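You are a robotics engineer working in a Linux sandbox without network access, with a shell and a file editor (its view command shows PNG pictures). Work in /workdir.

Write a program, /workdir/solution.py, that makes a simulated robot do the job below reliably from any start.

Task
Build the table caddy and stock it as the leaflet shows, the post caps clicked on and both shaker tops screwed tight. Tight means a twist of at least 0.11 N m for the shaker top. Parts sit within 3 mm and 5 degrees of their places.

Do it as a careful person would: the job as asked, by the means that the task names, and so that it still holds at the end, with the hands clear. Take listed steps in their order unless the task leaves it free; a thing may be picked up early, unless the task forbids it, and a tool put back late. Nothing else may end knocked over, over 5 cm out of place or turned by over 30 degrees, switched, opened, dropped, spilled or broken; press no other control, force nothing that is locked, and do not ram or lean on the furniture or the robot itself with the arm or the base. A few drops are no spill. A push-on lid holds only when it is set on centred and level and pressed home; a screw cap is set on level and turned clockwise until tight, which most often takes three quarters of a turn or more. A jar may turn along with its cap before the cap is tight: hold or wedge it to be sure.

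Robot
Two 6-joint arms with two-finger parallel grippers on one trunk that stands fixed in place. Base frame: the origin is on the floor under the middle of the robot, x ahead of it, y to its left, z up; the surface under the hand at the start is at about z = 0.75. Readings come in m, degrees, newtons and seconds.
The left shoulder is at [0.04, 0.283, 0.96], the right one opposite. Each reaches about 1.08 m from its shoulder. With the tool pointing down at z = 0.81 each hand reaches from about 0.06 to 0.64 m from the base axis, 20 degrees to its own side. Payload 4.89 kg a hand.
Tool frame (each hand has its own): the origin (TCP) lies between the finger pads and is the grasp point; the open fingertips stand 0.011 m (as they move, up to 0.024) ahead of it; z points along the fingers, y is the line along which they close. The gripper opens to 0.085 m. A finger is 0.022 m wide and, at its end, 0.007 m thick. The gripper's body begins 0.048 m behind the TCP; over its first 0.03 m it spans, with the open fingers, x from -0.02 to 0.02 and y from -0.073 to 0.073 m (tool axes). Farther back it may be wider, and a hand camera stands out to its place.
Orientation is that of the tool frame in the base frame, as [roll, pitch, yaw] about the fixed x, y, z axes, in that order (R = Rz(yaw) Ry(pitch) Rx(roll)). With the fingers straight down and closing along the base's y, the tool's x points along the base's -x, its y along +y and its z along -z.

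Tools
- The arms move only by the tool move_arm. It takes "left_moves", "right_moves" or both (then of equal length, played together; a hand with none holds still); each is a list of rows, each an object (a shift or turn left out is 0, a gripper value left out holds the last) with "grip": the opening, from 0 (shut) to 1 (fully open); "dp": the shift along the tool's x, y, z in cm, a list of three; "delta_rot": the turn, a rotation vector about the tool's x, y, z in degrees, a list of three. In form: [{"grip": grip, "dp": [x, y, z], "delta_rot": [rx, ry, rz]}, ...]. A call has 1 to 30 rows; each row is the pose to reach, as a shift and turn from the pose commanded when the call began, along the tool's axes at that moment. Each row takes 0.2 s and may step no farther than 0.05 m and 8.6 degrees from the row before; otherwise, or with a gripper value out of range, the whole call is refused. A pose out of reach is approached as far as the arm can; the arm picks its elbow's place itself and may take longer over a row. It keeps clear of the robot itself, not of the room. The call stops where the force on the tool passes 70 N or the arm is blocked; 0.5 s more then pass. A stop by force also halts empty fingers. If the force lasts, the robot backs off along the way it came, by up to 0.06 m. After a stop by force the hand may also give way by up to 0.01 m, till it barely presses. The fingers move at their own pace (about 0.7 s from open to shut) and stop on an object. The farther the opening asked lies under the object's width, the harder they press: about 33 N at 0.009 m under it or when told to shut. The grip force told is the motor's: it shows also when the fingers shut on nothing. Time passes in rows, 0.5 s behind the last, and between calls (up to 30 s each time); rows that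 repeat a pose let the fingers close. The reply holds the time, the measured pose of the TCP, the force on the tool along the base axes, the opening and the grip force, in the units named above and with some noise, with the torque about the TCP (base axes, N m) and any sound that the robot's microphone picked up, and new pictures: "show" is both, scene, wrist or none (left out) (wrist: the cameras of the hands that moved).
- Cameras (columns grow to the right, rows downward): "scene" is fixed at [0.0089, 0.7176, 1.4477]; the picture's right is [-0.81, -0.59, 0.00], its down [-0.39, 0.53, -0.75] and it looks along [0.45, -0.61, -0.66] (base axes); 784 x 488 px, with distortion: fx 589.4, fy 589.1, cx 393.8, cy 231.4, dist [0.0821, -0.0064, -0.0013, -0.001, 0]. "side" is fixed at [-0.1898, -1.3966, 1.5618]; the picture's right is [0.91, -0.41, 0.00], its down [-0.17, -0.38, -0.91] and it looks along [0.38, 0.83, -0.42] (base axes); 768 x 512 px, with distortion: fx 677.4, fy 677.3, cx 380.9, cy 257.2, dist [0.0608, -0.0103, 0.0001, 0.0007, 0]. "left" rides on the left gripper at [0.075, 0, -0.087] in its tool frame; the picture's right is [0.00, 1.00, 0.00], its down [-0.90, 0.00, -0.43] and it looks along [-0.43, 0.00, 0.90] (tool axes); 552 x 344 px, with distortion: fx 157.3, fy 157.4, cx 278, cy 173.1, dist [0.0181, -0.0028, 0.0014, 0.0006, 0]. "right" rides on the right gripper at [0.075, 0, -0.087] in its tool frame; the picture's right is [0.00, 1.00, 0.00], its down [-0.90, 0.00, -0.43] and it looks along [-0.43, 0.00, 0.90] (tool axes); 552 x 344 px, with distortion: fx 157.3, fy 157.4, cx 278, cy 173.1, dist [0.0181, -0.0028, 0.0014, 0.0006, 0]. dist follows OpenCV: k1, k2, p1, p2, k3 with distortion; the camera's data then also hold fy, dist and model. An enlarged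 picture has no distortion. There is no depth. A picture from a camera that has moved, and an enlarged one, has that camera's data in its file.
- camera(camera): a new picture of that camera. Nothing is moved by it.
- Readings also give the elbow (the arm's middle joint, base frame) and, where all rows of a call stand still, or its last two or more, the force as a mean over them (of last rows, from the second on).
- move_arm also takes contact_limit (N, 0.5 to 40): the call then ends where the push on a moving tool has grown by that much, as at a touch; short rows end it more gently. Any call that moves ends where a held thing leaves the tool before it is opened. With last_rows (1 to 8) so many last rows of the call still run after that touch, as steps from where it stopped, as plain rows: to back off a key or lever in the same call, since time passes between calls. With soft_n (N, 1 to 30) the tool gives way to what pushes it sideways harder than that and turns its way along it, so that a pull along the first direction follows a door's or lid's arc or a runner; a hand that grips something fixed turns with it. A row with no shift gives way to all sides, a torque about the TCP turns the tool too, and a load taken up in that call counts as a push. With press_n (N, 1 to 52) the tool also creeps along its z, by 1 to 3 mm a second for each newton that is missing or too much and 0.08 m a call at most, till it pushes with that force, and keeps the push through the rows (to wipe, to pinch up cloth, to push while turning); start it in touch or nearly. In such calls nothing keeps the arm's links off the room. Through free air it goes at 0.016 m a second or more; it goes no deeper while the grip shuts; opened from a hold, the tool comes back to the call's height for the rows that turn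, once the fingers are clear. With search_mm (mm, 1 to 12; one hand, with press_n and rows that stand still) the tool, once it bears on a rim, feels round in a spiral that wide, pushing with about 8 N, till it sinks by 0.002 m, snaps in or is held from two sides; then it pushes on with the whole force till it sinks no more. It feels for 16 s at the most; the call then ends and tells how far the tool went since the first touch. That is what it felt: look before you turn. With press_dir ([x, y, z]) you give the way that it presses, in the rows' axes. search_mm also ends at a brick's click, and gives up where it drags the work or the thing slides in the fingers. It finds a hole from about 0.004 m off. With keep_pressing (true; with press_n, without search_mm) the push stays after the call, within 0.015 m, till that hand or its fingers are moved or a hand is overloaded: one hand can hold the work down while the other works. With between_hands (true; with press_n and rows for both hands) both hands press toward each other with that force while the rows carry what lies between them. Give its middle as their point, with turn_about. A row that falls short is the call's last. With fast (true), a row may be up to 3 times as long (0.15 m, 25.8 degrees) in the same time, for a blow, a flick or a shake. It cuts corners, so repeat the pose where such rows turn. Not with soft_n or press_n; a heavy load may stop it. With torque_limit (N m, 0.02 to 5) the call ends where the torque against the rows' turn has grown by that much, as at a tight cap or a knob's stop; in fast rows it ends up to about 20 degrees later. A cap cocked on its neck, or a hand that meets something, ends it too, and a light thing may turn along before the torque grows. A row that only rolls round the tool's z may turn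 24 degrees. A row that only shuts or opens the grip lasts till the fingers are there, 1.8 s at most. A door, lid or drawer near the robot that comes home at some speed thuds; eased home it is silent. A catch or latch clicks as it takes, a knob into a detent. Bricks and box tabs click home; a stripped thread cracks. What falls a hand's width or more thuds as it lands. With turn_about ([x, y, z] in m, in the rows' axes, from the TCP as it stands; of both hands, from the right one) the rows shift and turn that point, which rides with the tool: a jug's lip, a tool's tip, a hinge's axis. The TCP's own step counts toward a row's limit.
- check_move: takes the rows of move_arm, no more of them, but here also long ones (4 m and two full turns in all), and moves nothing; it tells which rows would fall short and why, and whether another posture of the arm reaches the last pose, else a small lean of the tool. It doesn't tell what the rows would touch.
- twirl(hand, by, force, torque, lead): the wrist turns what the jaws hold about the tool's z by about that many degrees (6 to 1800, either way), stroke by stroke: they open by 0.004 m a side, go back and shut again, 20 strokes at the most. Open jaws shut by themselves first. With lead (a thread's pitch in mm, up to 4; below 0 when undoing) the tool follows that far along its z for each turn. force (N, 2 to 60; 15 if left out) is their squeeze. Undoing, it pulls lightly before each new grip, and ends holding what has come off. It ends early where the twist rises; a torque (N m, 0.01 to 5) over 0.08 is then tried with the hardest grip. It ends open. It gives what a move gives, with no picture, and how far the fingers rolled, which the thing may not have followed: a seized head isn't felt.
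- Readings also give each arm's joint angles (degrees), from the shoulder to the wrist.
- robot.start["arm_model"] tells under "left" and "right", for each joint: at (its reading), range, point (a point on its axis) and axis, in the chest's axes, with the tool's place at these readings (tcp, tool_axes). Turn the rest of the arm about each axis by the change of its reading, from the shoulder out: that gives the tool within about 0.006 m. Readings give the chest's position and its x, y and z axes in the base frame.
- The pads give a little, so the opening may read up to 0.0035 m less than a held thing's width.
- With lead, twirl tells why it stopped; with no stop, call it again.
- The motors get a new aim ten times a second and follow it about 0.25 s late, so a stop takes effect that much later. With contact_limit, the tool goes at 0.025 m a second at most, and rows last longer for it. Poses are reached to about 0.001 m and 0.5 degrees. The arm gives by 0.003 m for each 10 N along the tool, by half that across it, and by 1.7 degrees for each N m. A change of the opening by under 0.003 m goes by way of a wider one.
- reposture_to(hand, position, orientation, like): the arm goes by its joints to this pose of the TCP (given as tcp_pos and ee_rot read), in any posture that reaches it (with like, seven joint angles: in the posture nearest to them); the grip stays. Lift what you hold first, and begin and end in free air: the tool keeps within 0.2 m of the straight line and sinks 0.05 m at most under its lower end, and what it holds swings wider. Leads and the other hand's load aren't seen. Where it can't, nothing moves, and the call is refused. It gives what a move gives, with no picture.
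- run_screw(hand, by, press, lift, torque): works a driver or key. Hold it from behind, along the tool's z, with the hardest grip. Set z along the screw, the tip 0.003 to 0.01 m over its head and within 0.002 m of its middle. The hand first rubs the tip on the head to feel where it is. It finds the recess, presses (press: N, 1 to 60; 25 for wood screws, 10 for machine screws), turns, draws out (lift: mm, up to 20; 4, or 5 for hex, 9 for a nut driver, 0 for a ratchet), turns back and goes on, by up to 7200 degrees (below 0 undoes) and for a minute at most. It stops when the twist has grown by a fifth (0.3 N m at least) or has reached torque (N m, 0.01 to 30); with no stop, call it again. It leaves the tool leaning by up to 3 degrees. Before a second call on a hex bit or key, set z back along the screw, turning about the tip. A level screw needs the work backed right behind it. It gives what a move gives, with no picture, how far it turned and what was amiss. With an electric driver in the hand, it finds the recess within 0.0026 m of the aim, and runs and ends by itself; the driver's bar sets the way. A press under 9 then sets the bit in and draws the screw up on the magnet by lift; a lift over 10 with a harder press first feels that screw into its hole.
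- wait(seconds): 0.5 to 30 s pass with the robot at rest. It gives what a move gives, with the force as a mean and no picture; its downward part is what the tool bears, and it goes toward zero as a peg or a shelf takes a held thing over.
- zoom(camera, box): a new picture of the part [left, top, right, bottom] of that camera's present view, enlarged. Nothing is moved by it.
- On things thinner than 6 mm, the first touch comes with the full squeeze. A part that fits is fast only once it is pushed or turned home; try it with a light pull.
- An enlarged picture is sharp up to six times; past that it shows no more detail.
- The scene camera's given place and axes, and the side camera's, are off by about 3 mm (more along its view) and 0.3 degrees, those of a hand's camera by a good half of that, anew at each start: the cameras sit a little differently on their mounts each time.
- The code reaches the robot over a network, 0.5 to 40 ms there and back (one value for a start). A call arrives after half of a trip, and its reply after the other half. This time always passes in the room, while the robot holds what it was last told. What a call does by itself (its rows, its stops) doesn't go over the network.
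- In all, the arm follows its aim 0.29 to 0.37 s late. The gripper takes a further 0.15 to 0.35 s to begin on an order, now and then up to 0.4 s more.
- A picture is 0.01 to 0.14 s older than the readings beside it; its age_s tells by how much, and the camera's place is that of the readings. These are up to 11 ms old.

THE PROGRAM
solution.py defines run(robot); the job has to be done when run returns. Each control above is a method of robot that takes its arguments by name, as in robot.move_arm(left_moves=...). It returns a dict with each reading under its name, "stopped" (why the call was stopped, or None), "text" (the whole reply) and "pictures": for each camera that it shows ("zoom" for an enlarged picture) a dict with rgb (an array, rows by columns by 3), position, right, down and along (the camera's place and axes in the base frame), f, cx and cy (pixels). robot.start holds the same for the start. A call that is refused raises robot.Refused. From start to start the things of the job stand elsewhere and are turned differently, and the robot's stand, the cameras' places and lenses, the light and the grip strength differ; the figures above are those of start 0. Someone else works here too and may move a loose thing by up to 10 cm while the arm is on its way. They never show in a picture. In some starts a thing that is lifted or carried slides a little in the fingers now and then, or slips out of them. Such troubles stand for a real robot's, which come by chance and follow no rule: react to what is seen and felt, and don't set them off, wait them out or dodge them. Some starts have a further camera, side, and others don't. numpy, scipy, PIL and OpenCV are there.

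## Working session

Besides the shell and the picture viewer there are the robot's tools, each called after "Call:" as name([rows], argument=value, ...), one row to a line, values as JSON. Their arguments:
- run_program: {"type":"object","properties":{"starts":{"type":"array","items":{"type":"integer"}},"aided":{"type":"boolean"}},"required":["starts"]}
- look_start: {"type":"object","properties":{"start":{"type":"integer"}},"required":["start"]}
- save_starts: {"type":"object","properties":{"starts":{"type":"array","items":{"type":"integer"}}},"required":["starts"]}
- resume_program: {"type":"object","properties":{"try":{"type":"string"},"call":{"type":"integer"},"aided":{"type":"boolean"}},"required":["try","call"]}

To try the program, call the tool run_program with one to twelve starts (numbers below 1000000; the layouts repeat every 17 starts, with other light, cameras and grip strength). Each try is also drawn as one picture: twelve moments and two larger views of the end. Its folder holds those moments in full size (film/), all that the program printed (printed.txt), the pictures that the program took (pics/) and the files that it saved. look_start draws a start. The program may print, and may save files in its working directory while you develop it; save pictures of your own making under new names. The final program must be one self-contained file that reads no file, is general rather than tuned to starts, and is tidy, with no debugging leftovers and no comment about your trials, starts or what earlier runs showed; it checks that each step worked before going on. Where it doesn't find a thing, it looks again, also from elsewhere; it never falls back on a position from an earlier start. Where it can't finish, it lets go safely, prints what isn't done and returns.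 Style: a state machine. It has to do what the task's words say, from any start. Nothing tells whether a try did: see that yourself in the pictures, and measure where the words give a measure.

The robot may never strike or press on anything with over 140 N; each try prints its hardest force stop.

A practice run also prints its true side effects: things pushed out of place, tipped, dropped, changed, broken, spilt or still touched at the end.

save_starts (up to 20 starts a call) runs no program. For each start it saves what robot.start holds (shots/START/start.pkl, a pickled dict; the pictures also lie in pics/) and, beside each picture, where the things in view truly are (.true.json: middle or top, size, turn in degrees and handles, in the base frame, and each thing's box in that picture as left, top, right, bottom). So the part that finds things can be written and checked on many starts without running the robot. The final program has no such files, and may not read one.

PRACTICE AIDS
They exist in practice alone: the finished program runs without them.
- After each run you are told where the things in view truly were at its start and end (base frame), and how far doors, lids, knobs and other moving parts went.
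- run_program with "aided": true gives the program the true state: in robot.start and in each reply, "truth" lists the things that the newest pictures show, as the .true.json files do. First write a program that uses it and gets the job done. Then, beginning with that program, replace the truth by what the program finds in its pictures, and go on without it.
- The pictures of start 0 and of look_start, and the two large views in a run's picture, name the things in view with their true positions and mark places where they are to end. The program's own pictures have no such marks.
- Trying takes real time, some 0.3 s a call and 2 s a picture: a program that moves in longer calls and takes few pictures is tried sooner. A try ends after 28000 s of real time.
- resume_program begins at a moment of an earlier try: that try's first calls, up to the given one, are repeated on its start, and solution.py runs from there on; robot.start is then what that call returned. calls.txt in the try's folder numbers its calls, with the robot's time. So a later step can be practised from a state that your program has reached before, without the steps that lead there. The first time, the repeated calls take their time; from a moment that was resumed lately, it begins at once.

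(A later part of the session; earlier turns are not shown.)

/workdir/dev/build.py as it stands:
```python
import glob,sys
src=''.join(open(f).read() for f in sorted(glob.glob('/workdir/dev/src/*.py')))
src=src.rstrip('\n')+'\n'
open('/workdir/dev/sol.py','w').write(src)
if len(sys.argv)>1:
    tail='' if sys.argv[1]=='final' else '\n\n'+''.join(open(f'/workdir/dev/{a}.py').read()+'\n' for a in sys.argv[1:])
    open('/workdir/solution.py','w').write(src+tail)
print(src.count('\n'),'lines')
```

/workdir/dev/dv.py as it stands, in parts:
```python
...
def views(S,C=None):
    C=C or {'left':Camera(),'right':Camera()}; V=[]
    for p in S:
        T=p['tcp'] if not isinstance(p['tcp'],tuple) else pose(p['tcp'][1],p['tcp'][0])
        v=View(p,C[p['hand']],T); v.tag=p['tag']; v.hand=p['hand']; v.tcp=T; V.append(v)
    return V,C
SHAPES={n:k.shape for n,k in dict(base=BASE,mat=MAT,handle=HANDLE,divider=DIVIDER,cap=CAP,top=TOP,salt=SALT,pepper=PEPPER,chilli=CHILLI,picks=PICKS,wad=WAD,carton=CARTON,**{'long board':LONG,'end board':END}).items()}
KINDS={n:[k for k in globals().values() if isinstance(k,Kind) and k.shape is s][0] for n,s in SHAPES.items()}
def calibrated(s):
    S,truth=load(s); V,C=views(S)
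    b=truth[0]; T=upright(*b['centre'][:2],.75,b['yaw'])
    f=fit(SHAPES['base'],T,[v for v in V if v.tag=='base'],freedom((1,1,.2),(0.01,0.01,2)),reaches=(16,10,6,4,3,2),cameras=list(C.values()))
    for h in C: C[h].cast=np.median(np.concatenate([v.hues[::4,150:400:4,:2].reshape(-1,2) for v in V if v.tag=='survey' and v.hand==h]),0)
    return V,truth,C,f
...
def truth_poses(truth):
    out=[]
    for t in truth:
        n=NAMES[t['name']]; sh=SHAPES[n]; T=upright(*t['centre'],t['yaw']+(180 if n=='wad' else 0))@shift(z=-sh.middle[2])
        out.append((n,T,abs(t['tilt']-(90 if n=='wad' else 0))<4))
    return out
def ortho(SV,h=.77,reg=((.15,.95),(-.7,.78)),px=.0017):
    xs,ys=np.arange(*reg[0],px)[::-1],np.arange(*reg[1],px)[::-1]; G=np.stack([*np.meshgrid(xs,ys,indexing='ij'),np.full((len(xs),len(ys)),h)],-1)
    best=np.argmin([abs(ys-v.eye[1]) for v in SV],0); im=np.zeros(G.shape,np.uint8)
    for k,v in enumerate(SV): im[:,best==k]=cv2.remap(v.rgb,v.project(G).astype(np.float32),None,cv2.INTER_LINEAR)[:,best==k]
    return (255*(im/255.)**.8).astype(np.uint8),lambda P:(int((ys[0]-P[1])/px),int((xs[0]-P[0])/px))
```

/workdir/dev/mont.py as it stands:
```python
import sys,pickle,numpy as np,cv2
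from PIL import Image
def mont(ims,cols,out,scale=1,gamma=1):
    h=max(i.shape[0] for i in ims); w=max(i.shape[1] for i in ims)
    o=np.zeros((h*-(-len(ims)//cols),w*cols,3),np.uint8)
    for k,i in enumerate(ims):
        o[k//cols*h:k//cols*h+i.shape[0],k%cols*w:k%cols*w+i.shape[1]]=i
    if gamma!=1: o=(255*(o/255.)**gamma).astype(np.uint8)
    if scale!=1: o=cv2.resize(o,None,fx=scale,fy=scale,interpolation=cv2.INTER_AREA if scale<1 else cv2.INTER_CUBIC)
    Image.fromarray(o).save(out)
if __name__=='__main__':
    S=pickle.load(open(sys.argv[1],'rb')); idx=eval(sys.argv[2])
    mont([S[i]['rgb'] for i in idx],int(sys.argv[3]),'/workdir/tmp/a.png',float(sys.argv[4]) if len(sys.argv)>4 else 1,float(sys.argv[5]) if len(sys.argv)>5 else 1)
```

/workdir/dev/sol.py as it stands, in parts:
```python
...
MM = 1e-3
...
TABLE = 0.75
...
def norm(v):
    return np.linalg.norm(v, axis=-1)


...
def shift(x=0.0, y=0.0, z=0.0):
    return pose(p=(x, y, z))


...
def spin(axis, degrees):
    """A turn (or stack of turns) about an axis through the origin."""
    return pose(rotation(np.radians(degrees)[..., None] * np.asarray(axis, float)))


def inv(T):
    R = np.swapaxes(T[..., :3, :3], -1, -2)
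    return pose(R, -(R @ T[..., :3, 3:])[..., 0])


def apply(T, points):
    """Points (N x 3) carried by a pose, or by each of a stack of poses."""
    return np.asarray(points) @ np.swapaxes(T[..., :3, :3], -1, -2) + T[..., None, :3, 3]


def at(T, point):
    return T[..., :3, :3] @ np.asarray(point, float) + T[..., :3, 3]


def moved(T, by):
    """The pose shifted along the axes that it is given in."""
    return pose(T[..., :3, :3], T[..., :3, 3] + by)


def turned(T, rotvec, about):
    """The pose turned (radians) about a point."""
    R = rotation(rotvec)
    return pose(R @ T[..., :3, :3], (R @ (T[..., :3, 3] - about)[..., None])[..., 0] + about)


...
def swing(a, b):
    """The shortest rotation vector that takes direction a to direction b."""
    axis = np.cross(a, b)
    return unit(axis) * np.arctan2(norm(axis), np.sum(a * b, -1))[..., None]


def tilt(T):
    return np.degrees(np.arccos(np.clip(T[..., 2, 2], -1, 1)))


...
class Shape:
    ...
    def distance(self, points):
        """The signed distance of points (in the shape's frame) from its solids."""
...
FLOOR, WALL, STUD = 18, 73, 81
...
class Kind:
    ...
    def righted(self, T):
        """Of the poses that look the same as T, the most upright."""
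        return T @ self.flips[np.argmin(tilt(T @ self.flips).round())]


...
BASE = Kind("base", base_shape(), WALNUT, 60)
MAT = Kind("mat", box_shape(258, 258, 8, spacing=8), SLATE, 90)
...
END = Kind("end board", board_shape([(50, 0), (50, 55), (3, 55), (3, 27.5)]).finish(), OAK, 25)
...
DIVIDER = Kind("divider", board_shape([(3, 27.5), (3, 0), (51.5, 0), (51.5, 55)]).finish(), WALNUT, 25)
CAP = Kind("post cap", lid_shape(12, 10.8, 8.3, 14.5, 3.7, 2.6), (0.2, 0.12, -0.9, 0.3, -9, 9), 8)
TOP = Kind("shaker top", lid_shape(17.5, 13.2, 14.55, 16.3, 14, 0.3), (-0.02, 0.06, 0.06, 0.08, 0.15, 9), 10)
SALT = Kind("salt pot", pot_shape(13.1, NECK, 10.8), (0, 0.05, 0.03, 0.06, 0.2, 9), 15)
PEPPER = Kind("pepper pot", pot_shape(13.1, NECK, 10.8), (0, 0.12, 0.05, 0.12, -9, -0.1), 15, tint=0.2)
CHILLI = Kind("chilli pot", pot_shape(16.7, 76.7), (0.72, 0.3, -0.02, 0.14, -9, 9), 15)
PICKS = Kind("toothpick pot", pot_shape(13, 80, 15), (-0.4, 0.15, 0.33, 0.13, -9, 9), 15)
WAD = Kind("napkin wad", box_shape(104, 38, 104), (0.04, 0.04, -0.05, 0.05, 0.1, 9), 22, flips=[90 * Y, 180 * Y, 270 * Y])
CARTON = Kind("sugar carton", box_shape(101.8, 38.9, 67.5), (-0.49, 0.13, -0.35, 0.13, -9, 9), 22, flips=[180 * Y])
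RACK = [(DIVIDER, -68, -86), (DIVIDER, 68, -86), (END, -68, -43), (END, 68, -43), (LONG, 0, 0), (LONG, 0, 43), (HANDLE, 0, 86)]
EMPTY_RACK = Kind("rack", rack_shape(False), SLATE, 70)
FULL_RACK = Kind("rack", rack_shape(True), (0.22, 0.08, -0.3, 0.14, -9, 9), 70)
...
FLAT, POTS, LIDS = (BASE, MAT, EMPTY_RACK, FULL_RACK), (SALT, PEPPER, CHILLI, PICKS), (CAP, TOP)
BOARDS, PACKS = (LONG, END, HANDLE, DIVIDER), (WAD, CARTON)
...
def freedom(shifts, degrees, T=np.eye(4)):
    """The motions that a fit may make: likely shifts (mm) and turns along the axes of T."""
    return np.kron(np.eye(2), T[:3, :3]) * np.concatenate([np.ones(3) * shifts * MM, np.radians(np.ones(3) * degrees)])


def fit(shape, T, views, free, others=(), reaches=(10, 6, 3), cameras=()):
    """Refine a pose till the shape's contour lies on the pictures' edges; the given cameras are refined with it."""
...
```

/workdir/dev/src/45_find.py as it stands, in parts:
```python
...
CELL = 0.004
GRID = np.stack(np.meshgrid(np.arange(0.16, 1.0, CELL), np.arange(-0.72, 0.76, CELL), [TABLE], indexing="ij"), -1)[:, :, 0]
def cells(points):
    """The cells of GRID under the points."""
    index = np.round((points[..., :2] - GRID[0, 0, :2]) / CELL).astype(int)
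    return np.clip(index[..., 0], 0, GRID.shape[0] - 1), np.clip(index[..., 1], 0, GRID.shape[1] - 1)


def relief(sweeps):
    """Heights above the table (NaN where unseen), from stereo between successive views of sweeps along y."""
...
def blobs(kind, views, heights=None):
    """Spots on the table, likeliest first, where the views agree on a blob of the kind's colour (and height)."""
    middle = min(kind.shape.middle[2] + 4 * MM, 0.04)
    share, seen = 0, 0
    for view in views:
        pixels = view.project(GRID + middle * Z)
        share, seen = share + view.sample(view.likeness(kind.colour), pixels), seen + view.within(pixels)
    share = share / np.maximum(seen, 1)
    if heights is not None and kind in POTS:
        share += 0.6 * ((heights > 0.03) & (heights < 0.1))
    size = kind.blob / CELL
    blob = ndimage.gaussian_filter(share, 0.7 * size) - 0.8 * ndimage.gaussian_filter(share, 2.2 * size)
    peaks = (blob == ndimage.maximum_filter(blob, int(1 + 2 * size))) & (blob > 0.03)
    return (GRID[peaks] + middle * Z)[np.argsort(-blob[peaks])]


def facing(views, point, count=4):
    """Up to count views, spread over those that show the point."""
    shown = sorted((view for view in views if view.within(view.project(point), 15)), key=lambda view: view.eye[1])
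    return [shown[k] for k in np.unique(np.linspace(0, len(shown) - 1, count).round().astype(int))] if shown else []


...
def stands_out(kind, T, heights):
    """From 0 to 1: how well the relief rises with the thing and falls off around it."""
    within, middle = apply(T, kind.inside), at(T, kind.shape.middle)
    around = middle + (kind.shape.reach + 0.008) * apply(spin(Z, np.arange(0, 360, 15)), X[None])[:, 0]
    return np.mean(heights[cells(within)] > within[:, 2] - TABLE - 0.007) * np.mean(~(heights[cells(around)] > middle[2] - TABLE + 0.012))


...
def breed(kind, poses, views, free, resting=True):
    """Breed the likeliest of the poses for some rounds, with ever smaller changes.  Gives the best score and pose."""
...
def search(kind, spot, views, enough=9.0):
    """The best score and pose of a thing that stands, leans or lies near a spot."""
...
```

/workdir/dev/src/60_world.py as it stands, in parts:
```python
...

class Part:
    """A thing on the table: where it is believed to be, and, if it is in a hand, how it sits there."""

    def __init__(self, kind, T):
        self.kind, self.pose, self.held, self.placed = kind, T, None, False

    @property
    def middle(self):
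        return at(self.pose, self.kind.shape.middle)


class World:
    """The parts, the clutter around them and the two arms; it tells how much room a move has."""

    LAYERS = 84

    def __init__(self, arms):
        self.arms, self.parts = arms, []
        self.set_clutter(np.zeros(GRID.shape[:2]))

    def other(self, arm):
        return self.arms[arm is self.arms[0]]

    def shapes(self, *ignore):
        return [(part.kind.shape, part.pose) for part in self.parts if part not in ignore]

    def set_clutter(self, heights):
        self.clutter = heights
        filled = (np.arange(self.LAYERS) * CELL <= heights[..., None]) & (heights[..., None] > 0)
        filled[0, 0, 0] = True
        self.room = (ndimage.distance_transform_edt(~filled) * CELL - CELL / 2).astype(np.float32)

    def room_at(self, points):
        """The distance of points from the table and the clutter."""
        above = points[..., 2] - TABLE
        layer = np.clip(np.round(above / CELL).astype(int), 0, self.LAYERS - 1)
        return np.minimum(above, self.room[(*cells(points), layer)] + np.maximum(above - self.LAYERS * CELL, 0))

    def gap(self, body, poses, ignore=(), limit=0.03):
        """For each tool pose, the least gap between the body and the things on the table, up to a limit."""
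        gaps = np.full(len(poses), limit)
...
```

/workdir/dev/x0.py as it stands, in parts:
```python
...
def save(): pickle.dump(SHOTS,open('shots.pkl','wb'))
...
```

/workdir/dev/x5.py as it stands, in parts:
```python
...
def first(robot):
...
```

Call:
resume_program(try="032_start0", call=972)

```text
start 0: the program ran to its end; ended at 1439 s after 59 calls; force stops 0; side effects: none; picture: runs/033_start0/film.png
truly, at the start (base frame, m): caddy base middle [0.48, 0.125, 0.791], turned -90.0 degrees; handle board middle [0.438, 0.48, 0.833], turned -5.0 degrees; long board middle [0.435, 0.44, 0.785], turned -5.0 degrees; end board middle [0.36, 0.359, 0.785], turned -5.0 degrees; cross divider middle [0.357, 0.316, 0.785], turned -5.0 degrees; long board middle [0.431, 0.397, 0.785], turned -5.0 degrees; end board middle [0.496, 0.349, 0.785], turned -5.0 degrees; cross divider middle [0.492, 0.306, 0.785], turned -5.0 degrees; salt pot middle [0.353, 0.069, 0.789], turned 111.0 degrees; pepper pot middle [0.343, 0.198, 0.789], turned 100.0 degrees; chilli pot middle [0.312, -0.217, 0.797], turned -173.0 degrees; toothpick pot middle [0.319, -0.377, 0.79], turned 61.0 degrees; sugar sachet carton middle [0.428, -0.081, 0.792], turned -16.0 degrees; cream napkin wad middle [0.525, -0.095, 0.81], turned -90.0 degrees; post cap middle [0.582, -0.079, 0.757], turned 101.0 degrees; post cap middle [0.427, -0.363, 0.757], turned -73.0 degrees
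truly, at the end (base frame, m): caddy base middle [0.483, 0.125, 0.791], turned -91.0 degrees; handle board middle [0.484, 0.126, 0.843], turned -91.0 degrees; long board middle [0.428, 0.126, 0.795], turned -91.0 degrees; end board middle [0.482, 0.012, 0.795], turned 179.0 degrees; cross divider middle [0.483, 0.067, 0.796], turned -1.0 degrees; long board middle [0.538, 0.125, 0.795], turned -91.0 degrees; end board middle [0.485, 0.24, 0.795], turned -1.0 degrees; cross divider middle [0.485, 0.185, 0.796], turned -1.0 degrees; salt pot middle [0.458, 0.212, 0.807], turned 75.0 degrees; pepper pot middle [0.455, 0.042, 0.807], turned 89.0 degrees; chilli pot middle [0.51, 0.209, 0.807], turned 179.0 degrees; toothpick pot middle [0.507, 0.041, 0.808], turned 89.0 degrees; sugar sachet carton middle [0.454, 0.132, 0.802], turned -93.0 degrees; cream napkin wad middle [0.511, 0.13, 0.82], turned -91.0 degrees; post cap middle [0.576, -0.013, 0.757], turned 100.0 degrees; post cap middle [0.539, 0.239, 0.831], turned -115.0 degrees
sugar carton 1354.9
 study sugar carton d=(2.26 -2.68 -1.48) r=(-2.10 -1.44 -0.27) 0.78 (428.1 -81.2 758.5) yaw -16.46 tilt 0.10
 down True d=(-0.10 0.66 -0.34) r=(-0.00 0.05 0.02) F=[-1.3  1.2  0.3] M=[-0.01  0.03  0.  ] w=53.1
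 shut d=(-0.11 0.66 -0.44) r=(0.10 0.05 0.02) F=[ 0.4  0.  -0.1] M=[0.01 0.02 0.  ] w=38.6
 up F=[ 0.2 -0.7 -1.8] M=[0.   0.09 0.  ] w=38.6
 inhand  d=(-1.82 -0.11 2.30) r=(0.00 0.00 0.00) ang 0.7 0.67
 inhand  d=(-0.19 -0.23 -0.17) r=(0.00 0.00 0.00) ang 0.4 0.68
 touch True d=(0.34 0.73 -0.12) r=(0.13 0.00 0.30) F=[ 0.2 -0.3 -1.9] M=[ 0.08  0.02 -0.03] w=38.6
 open F=[-0.5  0.4 -0.4] M=[0.01 0.03 0.03] w=42.7
 base d=(0.02 0.40 -0.00) r=(0.01 -0.00 -0.21) 0.59
 CHECK sugar carton d=(-3.32 -4.99 3.53) r=(-1.97 2.16 -1.13) 0.51
 in base (-3.3 -32.2 21.5) yaw -1.17 tilt 2.92
napkin wad 1399.1
 study napkin wad d=(8.80 -3.27 0.66) r=(8.30 -2.97 -179.30) 0.66 (525.2 -95.1 758.5) yaw 89.91 tilt 0.28
 down True d=(0.21 0.28 -1.17) r=(-0.15 0.38 -0.10) F=[-0.8 -0.3 -0.3] M=[0.02 0.03 0.02] w=52.9
 shut d=(0.38 0.38 -0.79) r=(-0.15 0.48 -0.10) F=[-0.2  0.6 -0.6] M=[ 0.05 -0.01  0.02] w=37.9
 up F=[-0.7  0.7 -1.4] M=[ 0.03 -0.01  0.04] w=37.9
 inhand  d=(-0.91 -0.46 1.63) r=(0.00 0.00 0.00) ang 0.4 0.61
 inhand  d=(-0.23 -0.01 -0.11) r=(0.00 0.00 0.00) ang 0.6 0.63
 touch True d=(0.19 0.49 0.24) r=(0.02 0.08 -0.12) F=[ 0.1 -0.4 -0.6] M=[ 0.   -0.01 -0.04] w=37.9
 open F=[-0.6 -0.2  0.5] M=[0.01 0.03 0.02] w=42.1
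 base d=(0.08 -0.11 0.01) r=(0.01 0.00 0.06) 0.50
 CHECK napkin wad d=(3.83 7.11 0.17) r=(3.35 -1.08 -0.31) 0.56
 in base (3.8 34.4 18.2) yaw -0.34 tilt 3.52
```

```bash
cd /workdir; python3 - <<'E'
p='dev/src/60_world.py'; s=open(p).read()
a=s.index('class Part:'); b=s.index('    def room_at(')
s=s[:a]+'''class Part:
    """A thing on the table: where it is believed to be, and, if it is in a hand, by what grasp."""

    def __init__(self, kind, T):
        self.kind, self.pose, self.grasp, self.placed, self.failures = kind, T, None, False, 0

    @property
    def held(self):
        return inv(self.grasp.tool)

    @property
    def middle(self):
        return at(self.pose, self.kind.shape.middle)

    @property
    def hull(self):
        return apply(self.pose, self.kind.shape.hull)

    def footprint(self, margin):
        """The cells of GRID that lie under the part, or within a margin of it."""
        mask = np.zeros(GRID.shape[:2], np.uint8)
        cv2.fillConvexPoly(mask, cv2.convexHull(np.column_stack(cells(self.hull)[::-1]).astype(np.int32)), 1)
        return cv2.distanceTransform(1 - mask, cv2.DIST_L2, 5) * CELL <= margin


class World:
    """The parts, the clutter around them and the two arms; it tells how much room a move has."""

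    LAYERS = 84

    def __init__(self, arms):
        self.arms, self.parts, self.clutter = arms, [], None
        self.note_relief(np.zeros(GRID.shape[:2]))

    def other(self, arm):
        return self.arms[arm is self.arms[0]]

    def shapes(self, *ignore):
        return [(part.kind.shape, part.pose) for part in self.parts if part not in ignore]

    def note_relief(self, heights=np.nan):
        """Whatever rises from the table is clutter, unless a known part accounts for it."""
        clutter = np.where(np.isnan(heights), 0 if self.clutter is None else self.clutter, heights)
        for part in self.parts:
            if part.kind is not MAT:
                clutter[part.footprint(0.02) & (clutter < part.hull[:, 2].max() - TABLE + 0.03)] = 0
        clutter = ndimage.grey_opening(np.where(clutter > 0.018, clutter, 0), 3)
        if not np.array_equal(clutter, self.clutter):
            leaflet = np.maximum.accumulate((clutter > 0.15) & (GRID[..., 0] > 0.62))
            filled = np.arange(self.LAYERS) * CELL < np.maximum(clutter, 0.25 * leaflet)[..., None]
            filled[0, 0, 0] = True
            self.clutter, self.room = clutter, (ndimage.distance_transform_edt(~filled) * CELL - CELL / 2).astype(np.float32)

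    def free_spots(self, part):
        """Level places with room all round for the part, those that suit both arms first."""
        radius = part.kind.shape.reach
        free, levels = self.room[..., 0] > radius + 0.03, np.zeros(GRID.shape[:2])
        for thing in self.parts:
            if thing.kind is MAT:
                inside = cv2.distanceTransform(thing.footprint(0).astype(np.uint8), cv2.DIST_L2, 5) * CELL > radius
                free &= inside | ~thing.footprint(radius + 0.008)
                levels[inside] = MAT.shape.high[2]
            elif thing is not part:
                free &= ~thing.footprint(radius + 0.025)
        spots = (GRID + levels[..., None] * Z)[::8, ::8][free[::8, ::8]]
        spots = spots[(np.abs(spots[:, 0] - 0.46) < 0.19) & (np.abs(spots[:, 1]) < 0.42)]
        return spots[np.argsort(norm(spots - (0.44, 0, TABLE)))]

'''+s[b:]
open(p,'w').write(s)

p='dev/src/45_find.py'; s=open(p).read()
s+='''

def best_fit(shape, starts, views, free, others, reaches=(10, 6, 4, 3)):
    """The best of the fits from several starts; the first start has a small lead."""
    rough = [fit(shape, T, views, free, others, reaches[:-1]) for T in starts]
    best = max(range(len(rough)), key=lambda k: rough[k].support + 0.02 * (k == 0))
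    return fit(shape, rough[best].pose, views, free, others, reaches[-1:] * 2)


def level(shape, T):
    """The pose with its most nearly level face made level, resting on the nearest of the usual supports."""
    up = T[:3, np.argmax(np.abs(T[2, :3]))]
    T = turned(T, swing(up * np.sign(up[2]), Z), at(T, shape.middle))
    rises = TABLE + np.array([0, MAT.shape.high[2], FLOOR * MM]) - apply(T, shape.hull)[:, 2].min()
    return moved(T, Z * rises[np.argmin(np.abs(rises))])


def identify(kind, guess, views, others):
    """The best fit of a loose thing near a guessed pose, from close views."""
    shape, reaches = kind.shape, (10, 6, 4, 3, 2)
    if kind in BOARDS and tilt(guess) < 4:
        standing = fit(shape, guess, views, freedom((2, 1, 0.3), (2, 0.02, 0.7), guess), others, reaches)
        if standing.support > 0.6:
            return standing
    found = search(kind, at(guess, shape.middle), views, 0.9)[1]
    starts = [found, level(shape, found), guess]
    if kind in (*LIDS, END, DIVIDER):
        starts += [moved(turned(found, math.pi * found[:3, 1], at(found, shape.middle)), Z * rise * MM) for rise in (-3, 0, 3)]
    fits = [fit(shape, T, views, freedom(3, 3), others, reaches) for T in starts]
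    best = max(fits, key=lambda result: result.support - 0.03 * (tilt(kind.righted(result.pose)) > 60))
    resting = level(shape, best.pose)
    if norm(apply(resting, shape.hull) - apply(best.pose, shape.hull)).max() < 4 * MM:
        resting = fit(shape, resting, views, freedom((2, 2, 0.2), (0.1, 0.1, 3)), others, reaches[1:])
        best = resting if resting.support > best.support - 0.05 else best
    return best._replace(pose=kind.righted(best.pose))


def detect(kind, views, heights, taken, tries):
    """Likely poses of things of a kind, with their scores, best first, away from the (shape, pose) pairs that are taken."""
    def vacant(point):
        return kind in FLAT or all(shape.distance(at(inv(T), point)[None])[0] > 3 * MM for shape, T in taken)

    found = []
    for spot in [spot for spot in blobs(kind, views, heights) if vacant(spot) and facing(views, spot)][:tries]:
        near = facing(views, spot)
        score, T = search(kind, spot, near, 0.9)
        if kind is FULL_RACK:
            slots = [T @ spin(Z, turn) @ shift(y=slot * 43 * MM) for turn in (0, 180) for slot in (-2, -1, 0, 1, 2)]
            score, T = max((breed(kind, S[None], near, freedom((6, 6, 0), (0, 0, 3))) for S in slots), key=lambda result: result[0])
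        if kind in (*POTS, *LIDS, CARTON):
            score += 0.3 * (stands_out(kind, T, heights) - 0.7)
        found.append((score, T))
    kept = []
    for score, T in sorted(found, key=lambda entry: -entry[0]):
        middle = at(T, kind.shape.middle)
        if score > 0.3 and vacant(middle) and all(norm((middle - at(S, kind.shape.middle))[:2]) > 0.02 for _, S in kept):
            kept.append((score, T))
    return kept
'''
s=s.replace("    peaks = (blob == ndimage.maximum_filter(blob, int(1 + 2 * size))) & (blob > 0.03)\n","    peaks = (blob == ndimage.maximum_filter(blob, int(1 + 2 * size))) & (blob > 0.03) & (GRID[..., 1] < 0.62) & (GRID[..., 0] < 0.8)\n")
open(p,'w').write(s)
E
python3 dev/build.py; cat > tmp/t8.py <<'E'
import sys; sys.path.insert(0,'/workdir/dev')
from dv import *
from PIL import Image
KIT=((BASE,1,2),(FULL_RACK,1,3),(MAT,1,1),(CARTON,1,3),(WAD,1,3),(CHILLI,1,2),(PICKS,1,3),(SALT,1,3),(PEPPER,1,6),(TOP,2,7),(CAP,4,8))
for s in eval(sys.argv[1]):
    V,truth,C,f=calibrated(s); TP=truth_poses(truth); SV=[v for v in V if v.tag=='survey']; t0=time.time(); out='%d(%d)'%(s,s%17)
    H=relief([SV[:8],SV[8:]]); W=World([None,None])
    for k,cnt,tries in KIT:
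        res=detect(k,SV,H,[(p.kind.shape,p.pose) for p in W.parts if p.kind not in FLAT],tries)
        out+=' |%s '%k.name[:4]+' '.join('%.2f'%r[0] for r in res[max(0,cnt-2):cnt+1])+('' if len(res)>=cnt else ' FEW')
        for sc,T in res[:cnt]:
            if k is FULL_RACK:
                T=fit(k.shape,T,facing(SV,T[:3,3],6),freedom((4,4,.3),(.01,.01,2)),(),(6,4,3,2)).pose
                W.parts+=[Part(EMPTY_RACK,T)]+[Part(q,T@shift(x*MM,y*MM,.008)) for q,x,y in RACK]
            else: W.parts.append(Part(k,T))
    for nn,T,ok in TP:
        e=min([norm(at(T,SHAPES[nn].middle)-p.middle) for p in W.parts if p.kind is KINDS[nn]]+[1])*1e3
        if e>7: out+=' ERR %s %.0f'%(nn,e)
    W.note_relief(H); print(out,'%.0fs'%(time.time()-t0),flush=True)
    names={v:k for k,v in globals().items() if isinstance(v,Kind) and k.isupper()}
    pickle.dump(([(names[p.kind],p.pose) for p in W.parts],H),open(f'tmp/world{s%17}.pkl','wb'))
    im,px=ortho(SV,px=.004,reg=((.16,1.),(-.72,.76))); c=W.clutter[::-1,::-1][:im.shape[0],:im.shape[1]]; im=im[:c.shape[0],:c.shape[1]].copy()
    im[c>0]=(.4*im[c>0]+.6*cv2.applyColorMap(np.clip(c*1100,0,255).astype(np.uint8),cv2.COLORMAP_JET)[...,::-1][c>0]).astype(np.uint8)
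    for p in W.parts: cv2.polylines(im,[cv2.convexHull(np.array([px(q) for q in p.hull],np.int32))],True,(255,0,255),1)
    Image.fromarray(im).save(f'tmp/cl{s%17}.png')
E
(python3 tmp/t8.py "[0,18,19,20,21,22,23,24,25]" > tmp/o1 2>&1 &  python3 tmp/t8.py "range(26,34)" > tmp/o2 2>&1; wait); cat tmp/o1 tmp/o2
```

```text
1315 lines
0(0) |base 0.81 |rack 0.69 |mat 0.89 |suga 1.07 0.61 |napk 1.05 0.56 |chil 1.02 0.36 |toot 0.86 0.69 |salt 0.99 0.41 |pepp 0.52 |shak 1.14 0.86 0.80 |post 1.13 1.11 0.47 34s
18(1) |base 0.83 |rack 0.72 |mat 0.90 |suga 0.89 0.65 |napk 1.12 0.54 |chil 1.03 0.34 |toot 0.62 0.58 |salt 1.05 0.37 |pepp 0.73 |shak 1.15 1.09 0.57 |post 1.13 1.13 0.45 ERR picks 916 32s
19(2) |base 0.81 |rack 0.67 |mat 0.81 |suga 1.04 0.55 |napk 1.01 0.48 |chil 0.87 0.35 |toot 0.71 0.68 |salt 0.40 0.38 |pepp 0.41 |shak 1.13 1.13 0.78 |post 1.14 0.95 0.45 ERR salt 553 ERR picks 349 32s
20(3) |base 0.81 |rack 0.67 |mat 0.80 |suga 1.07 0.54 |napk 1.05 0.54 |chil 0.95 0.34 |toot 0.74 0.57 |salt 0.98 |pepp 0.66 |shak 1.19 1.14 0.77 |post 1.13 1.09 0.45 31s
21(4) |base 0.83 |rack 0.75 |mat 0.89 |suga 1.11 0.58 |napk 1.03 0.58 |chil 0.98 0.35 |toot 0.85 0.38 |salt 0.96 0.41 |pepp 0.68 |shak 1.12 1.06 0.69 |post 1.15 1.13 0.49 31s
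22(5) |base 0.78 |rack 0.68 |mat 0.83 |suga 1.11 0.56 |napk 1.01 0.62 |chil 1.04 0.35 |toot 0.72 0.62 |salt 1.10 0.48 |pepp 0.69 |shak 1.13 1.05 0.79 |post 1.04 0.75 0.55 32s
23(6) |base 0.82 0.31 |rack 0.68 |mat 0.83 |suga 1.11 0.61 |napk 1.09 0.59 |chil 1.01 0.31 |toot 0.78 0.34 |salt 0.92 0.41 |pepp  FEW |shak 0.96 0.89 0.63 |post 1.18 1.14 0.49 ERR pepper 1000 36s
24(7) |base 0.85 |rack 0.70 0.31 |mat 0.90 |suga 1.12 0.52 |napk 1.06 0.51 |chil 1.10 0.33 |toot 0.76 0.70 |salt 1.14 0.43 |pepp 0.73 |shak 1.15 1.11 0.62 |post 1.19 1.15 0.75 36s
25(8) |base 0.80 |rack 0.70 |mat 0.82 |suga 1.10 0.60 |napk 1.07 0.51 |chil 1.04 0.34 |toot 0.79 0.49 |salt 1.15 0.41 |pepp 0.55 |shak 1.11 1.11 0.73 |post 1.01 1.01 0.52 30s
26(9) |base 0.85 |rack 0.70 |mat 0.94 |suga 0.80 0.64 |napk 1.14 0.60 |chil 1.08 0.34 |toot 0.79 0.56 |salt 1.13 0.34 |pepp 0.57 |shak 1.22 1.09 0.72 |post 1.15 0.99 0.55 34s
27(10) |base 0.72 0.31 |rack 0.69 0.31 |mat 0.70 |suga 1.07 0.53 |napk 1.09 0.52 |chil 0.99 0.31 |toot 0.76 0.62 |salt 1.02 0.48 |pepp 0.69 0.31 |shak 1.10 0.60 0.54 |post 1.16 1.14 0.58 ERR picks 930 32s
28(11) |base 0.76 |rack 0.66 |mat 0.68 |suga 0.97 0.53 |napk 1.06 0.58 |chil 0.84 0.32 |toot 0.75 0.62 |salt 1.07 0.44 |pepp 0.46 |shak 1.19 1.16 0.75 |post 1.16 1.09 0.50 32s
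29(12) |base 0.78 |rack 0.67 0.31 |mat 0.86 |suga 0.93 0.57 |napk 1.07 0.50 |chil 1.01 0.32 |toot 0.74 0.61 |salt 1.06 0.42 |pepp 0.62 0.34 |shak 1.09 1.09 0.70 |post 1.12 0.99 0.54 32s
30(13) |base 0.81 |rack 0.71 |mat 0.99 |suga 0.95 |napk 0.82 0.60 |chil 0.91 0.46 |toot 0.82 0.65 |salt 0.98 |pepp 0.53 |shak 1.07 1.04 0.59 |post 1.20 1.16 29s
31(14) |base 0.79 |rack 0.65 |mat 0.82 |suga 0.51 |napk 1.15 0.61 |chil 1.01 0.70 |toot 0.77 0.69 |salt 1.05 0.59 |pepp 0.51 |shak 1.14 1.07 0.60 |post 1.16 0.87 0.34 ERR carton 26 31s
32(15) |base 0.81 |rack 0.72 |mat 0.84 |suga 1.06 0.53 |napk 1.10 0.51 |chil 1.07 0.32 |toot 0.82 0.72 |salt 1.18 0.43 |pepp 0.55 |shak 1.15 1.07 0.70 |post 1.12 0.97 0.51 32s
33(16) |base 0.80 |rack 0.71 |mat 0.90 |suga 1.09 0.59 |napk 1.09 0.51 |chil 1.09 0.34 |toot 0.66 0.57 |salt 0.49 0.36 |pepp 0.52 |shak 1.13 1.07 0.76 |post 1.08 1.04 0.51 ERR salt 386 ERR picks 220 36s
```

```bash
cd /workdir; ls -la dev dev/src tmp | head -150; wc -l dev/src/*; cat dev/build.py
```

```text
dev:
total 208
drwxr-xr-x 4 agent agent  4096 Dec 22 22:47 .
drwxr-xr-x 8 agent agent  4096 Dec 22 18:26 ..
drwxr-xr-x 2 agent agent  4096 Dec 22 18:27 __pycache__
-rw-r--r-- 1 agent agent   389 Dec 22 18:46 build.py
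-rw-r--r-- 1 agent agent  5695 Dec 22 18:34 core0.py
-rw-r--r-- 1 agent agent  4738 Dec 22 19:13 dv.py
-rw-r--r-- 1 agent agent  2618 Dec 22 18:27 lib0.py
-rw-r--r-- 1 agent agent  1262 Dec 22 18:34 m_base.py
-rw-r--r-- 1 agent agent   595 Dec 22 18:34 m_items.py
-rw-r--r-- 1 agent agent   830 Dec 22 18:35 m_plan.py
-rw-r--r-- 1 agent agent   787 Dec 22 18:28 mont.py
-rw-r--r-- 1 agent agent   317 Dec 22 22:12 off.py
-rw-r--r-- 1 agent agent   539 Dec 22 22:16 pics.py
-rw-r--r-- 1 agent agent  1244 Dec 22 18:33 rect.py
-rw-r--r-- 1 agent agent 68165 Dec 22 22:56 sol.py
drwxr-xr-x 2 agent agent  4096 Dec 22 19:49 src
-rw-r--r-- 1 agent agent  2016 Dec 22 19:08 x0.py
-rw-r--r-- 1 agent agent  1238 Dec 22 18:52 x1.py
-rw-r--r-- 1 agent agent  2134 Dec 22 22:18 x10.py
-rw-r--r-- 1 agent agent  1654 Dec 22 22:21 x11.py
-rw-r--r-- 1 agent agent  1398 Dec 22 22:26 x12.py
-rw-r--r-- 1 agent agent  1646 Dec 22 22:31 x13.py
-rw-r--r-- 1 agent agent  2119 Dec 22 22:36 x14.py
-rw-r--r-- 1 agent agent  1541 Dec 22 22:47 x15.py
-rw-r--r-- 1 agent agent  1849 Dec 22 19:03 x2.py
-rw-r--r-- 1 agent agent  1951 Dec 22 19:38 x3.py
-rw-r--r-- 1 agent agent   884 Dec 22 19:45 x4.py
-rw-r--r-- 1 agent agent  3142 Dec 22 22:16 x5.py
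-rw-r--r-- 1 agent agent  1623 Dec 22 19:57 x6.py
-rw-r--r-- 1 agent agent  1777 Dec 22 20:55 x7.py
-rw-r--r-- 1 agent agent  1003 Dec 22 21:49 x8.py
-rw-r--r-- 1 agent agent  1250 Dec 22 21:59 x9.py
-rw-r--r-- 1 agent agent  1796 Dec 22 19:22 xc.py
-rw-r--r-- 1 agent agent  2599 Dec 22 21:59 xd.py

dev/src:
total 92
drwxr-xr-x 2 agent agent  4096 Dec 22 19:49 .
drwxr-xr-x 4 agent agent  4096 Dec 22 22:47 ..
-rw-r--r-- 1 agent agent  3304 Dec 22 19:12 10_geom.py
-rw-r--r-- 1 agent agent  8315 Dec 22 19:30 20_shape.py
-rw-r--r-- 1 agent agent  6804 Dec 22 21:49 30_parts.py
-rw-r--r-- 1 agent agent 10497 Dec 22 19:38 40_sight.py
-rw-r--r-- 1 agent agent  9911 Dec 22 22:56 45_find.py
-rw-r--r-- 1 agent agent  9687 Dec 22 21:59 50_arm.py
-rw-r--r-- 1 agent agent  6477 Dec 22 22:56 60_world.py
-rw-r--r-- 1 agent agent  7411 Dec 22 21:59 65_moves.py
-rw-r--r-- 1 agent agent  2255 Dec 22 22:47 70_grasp.py
-rw-r--r-- 1 agent agent  3504 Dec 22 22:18 75_hands.py

tmp:
total 22800
drwxr-xr-x 2 agent agent    4096 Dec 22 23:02 .
drwxr-xr-x 8 agent agent    4096 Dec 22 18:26 ..
-rw-r--r-- 1 agent agent  365626 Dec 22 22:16 a.png
-rw-r--r-- 1 agent agent 1548026 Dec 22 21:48 b.png
-rw-r--r-- 1 agent agent  110557 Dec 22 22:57 cl0.png
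-rw-r--r-- 1 agent agent  114753 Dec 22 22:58 cl1.png
-rw-r--r-- 1 agent agent  112461 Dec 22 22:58 cl10.png
-rw-r--r-- 1 agent agent  105315 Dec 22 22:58 cl11.png
-rw-r--r-- 1 agent agent  113369 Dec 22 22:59 cl12.png
-rw-r--r-- 1 agent agent  110238 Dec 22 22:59 cl13.png
-rw-r--r-- 1 agent agent  108355 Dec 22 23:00 cl14.png
-rw-r--r-- 1 agent agent  109912 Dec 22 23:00 cl15.png
-rw-r--r-- 1 agent agent  112482 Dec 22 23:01 cl16.png
-rw-r--r-- 1 agent agent  106336 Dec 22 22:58 cl2.png
-rw-r--r-- 1 agent agent  110356 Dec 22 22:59 cl3.png
-rw-r--r-- 1 agent agent  116085 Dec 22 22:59 cl4.png
-rw-r--r-- 1 agent agent  111479 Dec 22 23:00 cl5.png
-rw-r--r-- 1 agent agent  114509 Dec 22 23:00 cl6.png
-rw-r--r-- 1 agent agent  114861 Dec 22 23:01 cl7.png
-rw-r--r-- 1 agent agent  111789 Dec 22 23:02 cl8.png
-rw-r--r-- 1 agent agent  112430 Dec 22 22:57 cl9.png
-rw-r--r-- 1 agent agent    2640 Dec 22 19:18 found0.pkl
-rw-r--r-- 1 agent agent    2640 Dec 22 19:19 found18.pkl
-rw-r--r-- 1 agent agent    2640 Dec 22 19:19 found19.pkl
-rw-r--r-- 1 agent agent    2640 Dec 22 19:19 found20.pkl
-rw-r--r-- 1 agent agent    2640 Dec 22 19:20 found21.pkl
-rw-r--r-- 1 agent agent    2640 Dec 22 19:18 found23.pkl
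-rw-r--r-- 1 agent agent    2640 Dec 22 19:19 found28.pkl
-rw-r--r-- 1 agent agent    2640 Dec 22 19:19 found30.pkl
-rw-r--r-- 1 agent agent    2640 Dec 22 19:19 found31.pkl
-rw-r--r-- 1 agent agent    2640 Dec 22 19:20 found33.pkl
-rw-r--r-- 1 agent agent 2025589 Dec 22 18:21 m0.png
-rw-r--r-- 1 agent agent 2077198 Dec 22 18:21 m1.png
-rw-r--r-- 1 agent agent 2055589 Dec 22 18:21 m2.png
-rw-r--r-- 1 agent agent 2036578 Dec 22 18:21 m3.png
-rw-r--r-- 1 agent agent  554011 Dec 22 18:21 m4.png
-rw-r--r-- 1 agent agent    1636 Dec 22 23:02 o1
-rw-r--r-- 1 agent agent    1467 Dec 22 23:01 o2
-rw-r--r-- 1 agent agent     651 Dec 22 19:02 t1.py
-rw-r--r-- 1 agent agent    1343 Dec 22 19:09 t2.py
-rw-r--r-- 1 agent agent    1510 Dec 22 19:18 t3.py
-rw-r--r-- 1 agent agent     486 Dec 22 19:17 t4.py
-rw-r--r-- 1 agent agent    1541 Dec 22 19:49 t5.py
-rw-r--r-- 1 agent agent     840 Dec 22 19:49 t6.py
-rw-r--r-- 1 agent agent     764 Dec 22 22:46 t7.py
-rw-r--r-- 1 agent agent    1849 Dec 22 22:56 t8.py
-rw-r--r-- 1 agent agent  625465 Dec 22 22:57 world0.pkl
-rw-r--r-- 1 agent agent  625465 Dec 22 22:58 world1.pkl
-rw-r--r-- 1 agent agent  625465 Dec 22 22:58 world10.pkl
-rw-r--r-- 1 agent agent  625465 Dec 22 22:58 world11.pkl
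-rw-r--r-- 1 agent agent  625465 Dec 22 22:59 world12.pkl
-rw-r--r-- 1 agent agent  625465 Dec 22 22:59 world13.pkl
-rw-r--r-- 1 agent agent  625465 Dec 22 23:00 world14.pkl
-rw-r--r-- 1 agent agent  625465 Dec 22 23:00 world15.pkl
-rw-r--r-- 1 agent agent  625465 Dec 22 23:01 world16.pkl
-rw-r--r-- 1 agent agent  625465 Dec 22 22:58 world2.pkl
-rw-r--r-- 1 agent agent  625465 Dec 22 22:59 world3.pkl
-rw-r--r-- 1 agent agent  625465 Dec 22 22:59 world4.pkl
-rw-r--r-- 1 agent agent  625465 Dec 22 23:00 world5.pkl
-rw-r--r-- 1 agent agent  625294 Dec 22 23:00 world6.pkl
-rw-r--r-- 1 agent agent  625465 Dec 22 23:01 world7.pkl
-rw-r--r-- 1 agent agent  625465 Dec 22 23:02 world8.pkl
-rw-r--r-- 1 agent agent  625465 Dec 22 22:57 world9.pkl
  119 dev/src/10_geom.py
  142 dev/src/20_shape.py
  139 dev/src/30_parts.py
  186 dev/src/40_sight.py
  174 dev/src/45_find.py
  202 dev/src/50_arm.py
  120 dev/src/60_world.py
  131 dev/src/65_moves.py
   45 dev/src/70_grasp.py
   57 dev/src/75_hands.py
 1315 total
import glob,sys
src=''.join(open(f).read() for f in sorted(glob.glob('/workdir/dev/src/*.py')))
src=src.rstrip('\n')+'\n'
open('/workdir/dev/sol.py','w').write(src)
if len(sys.argv)>1:
    tail='' if sys.argv[1]=='final' else '\n\n'+''.join(open(f'/workdir/dev/{a}.py').read()+'\n' for a in sys.argv[1:])
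    open('/workdir/solution.py','w').write(src+tail)
print(src.count('\n'),'lines')
```

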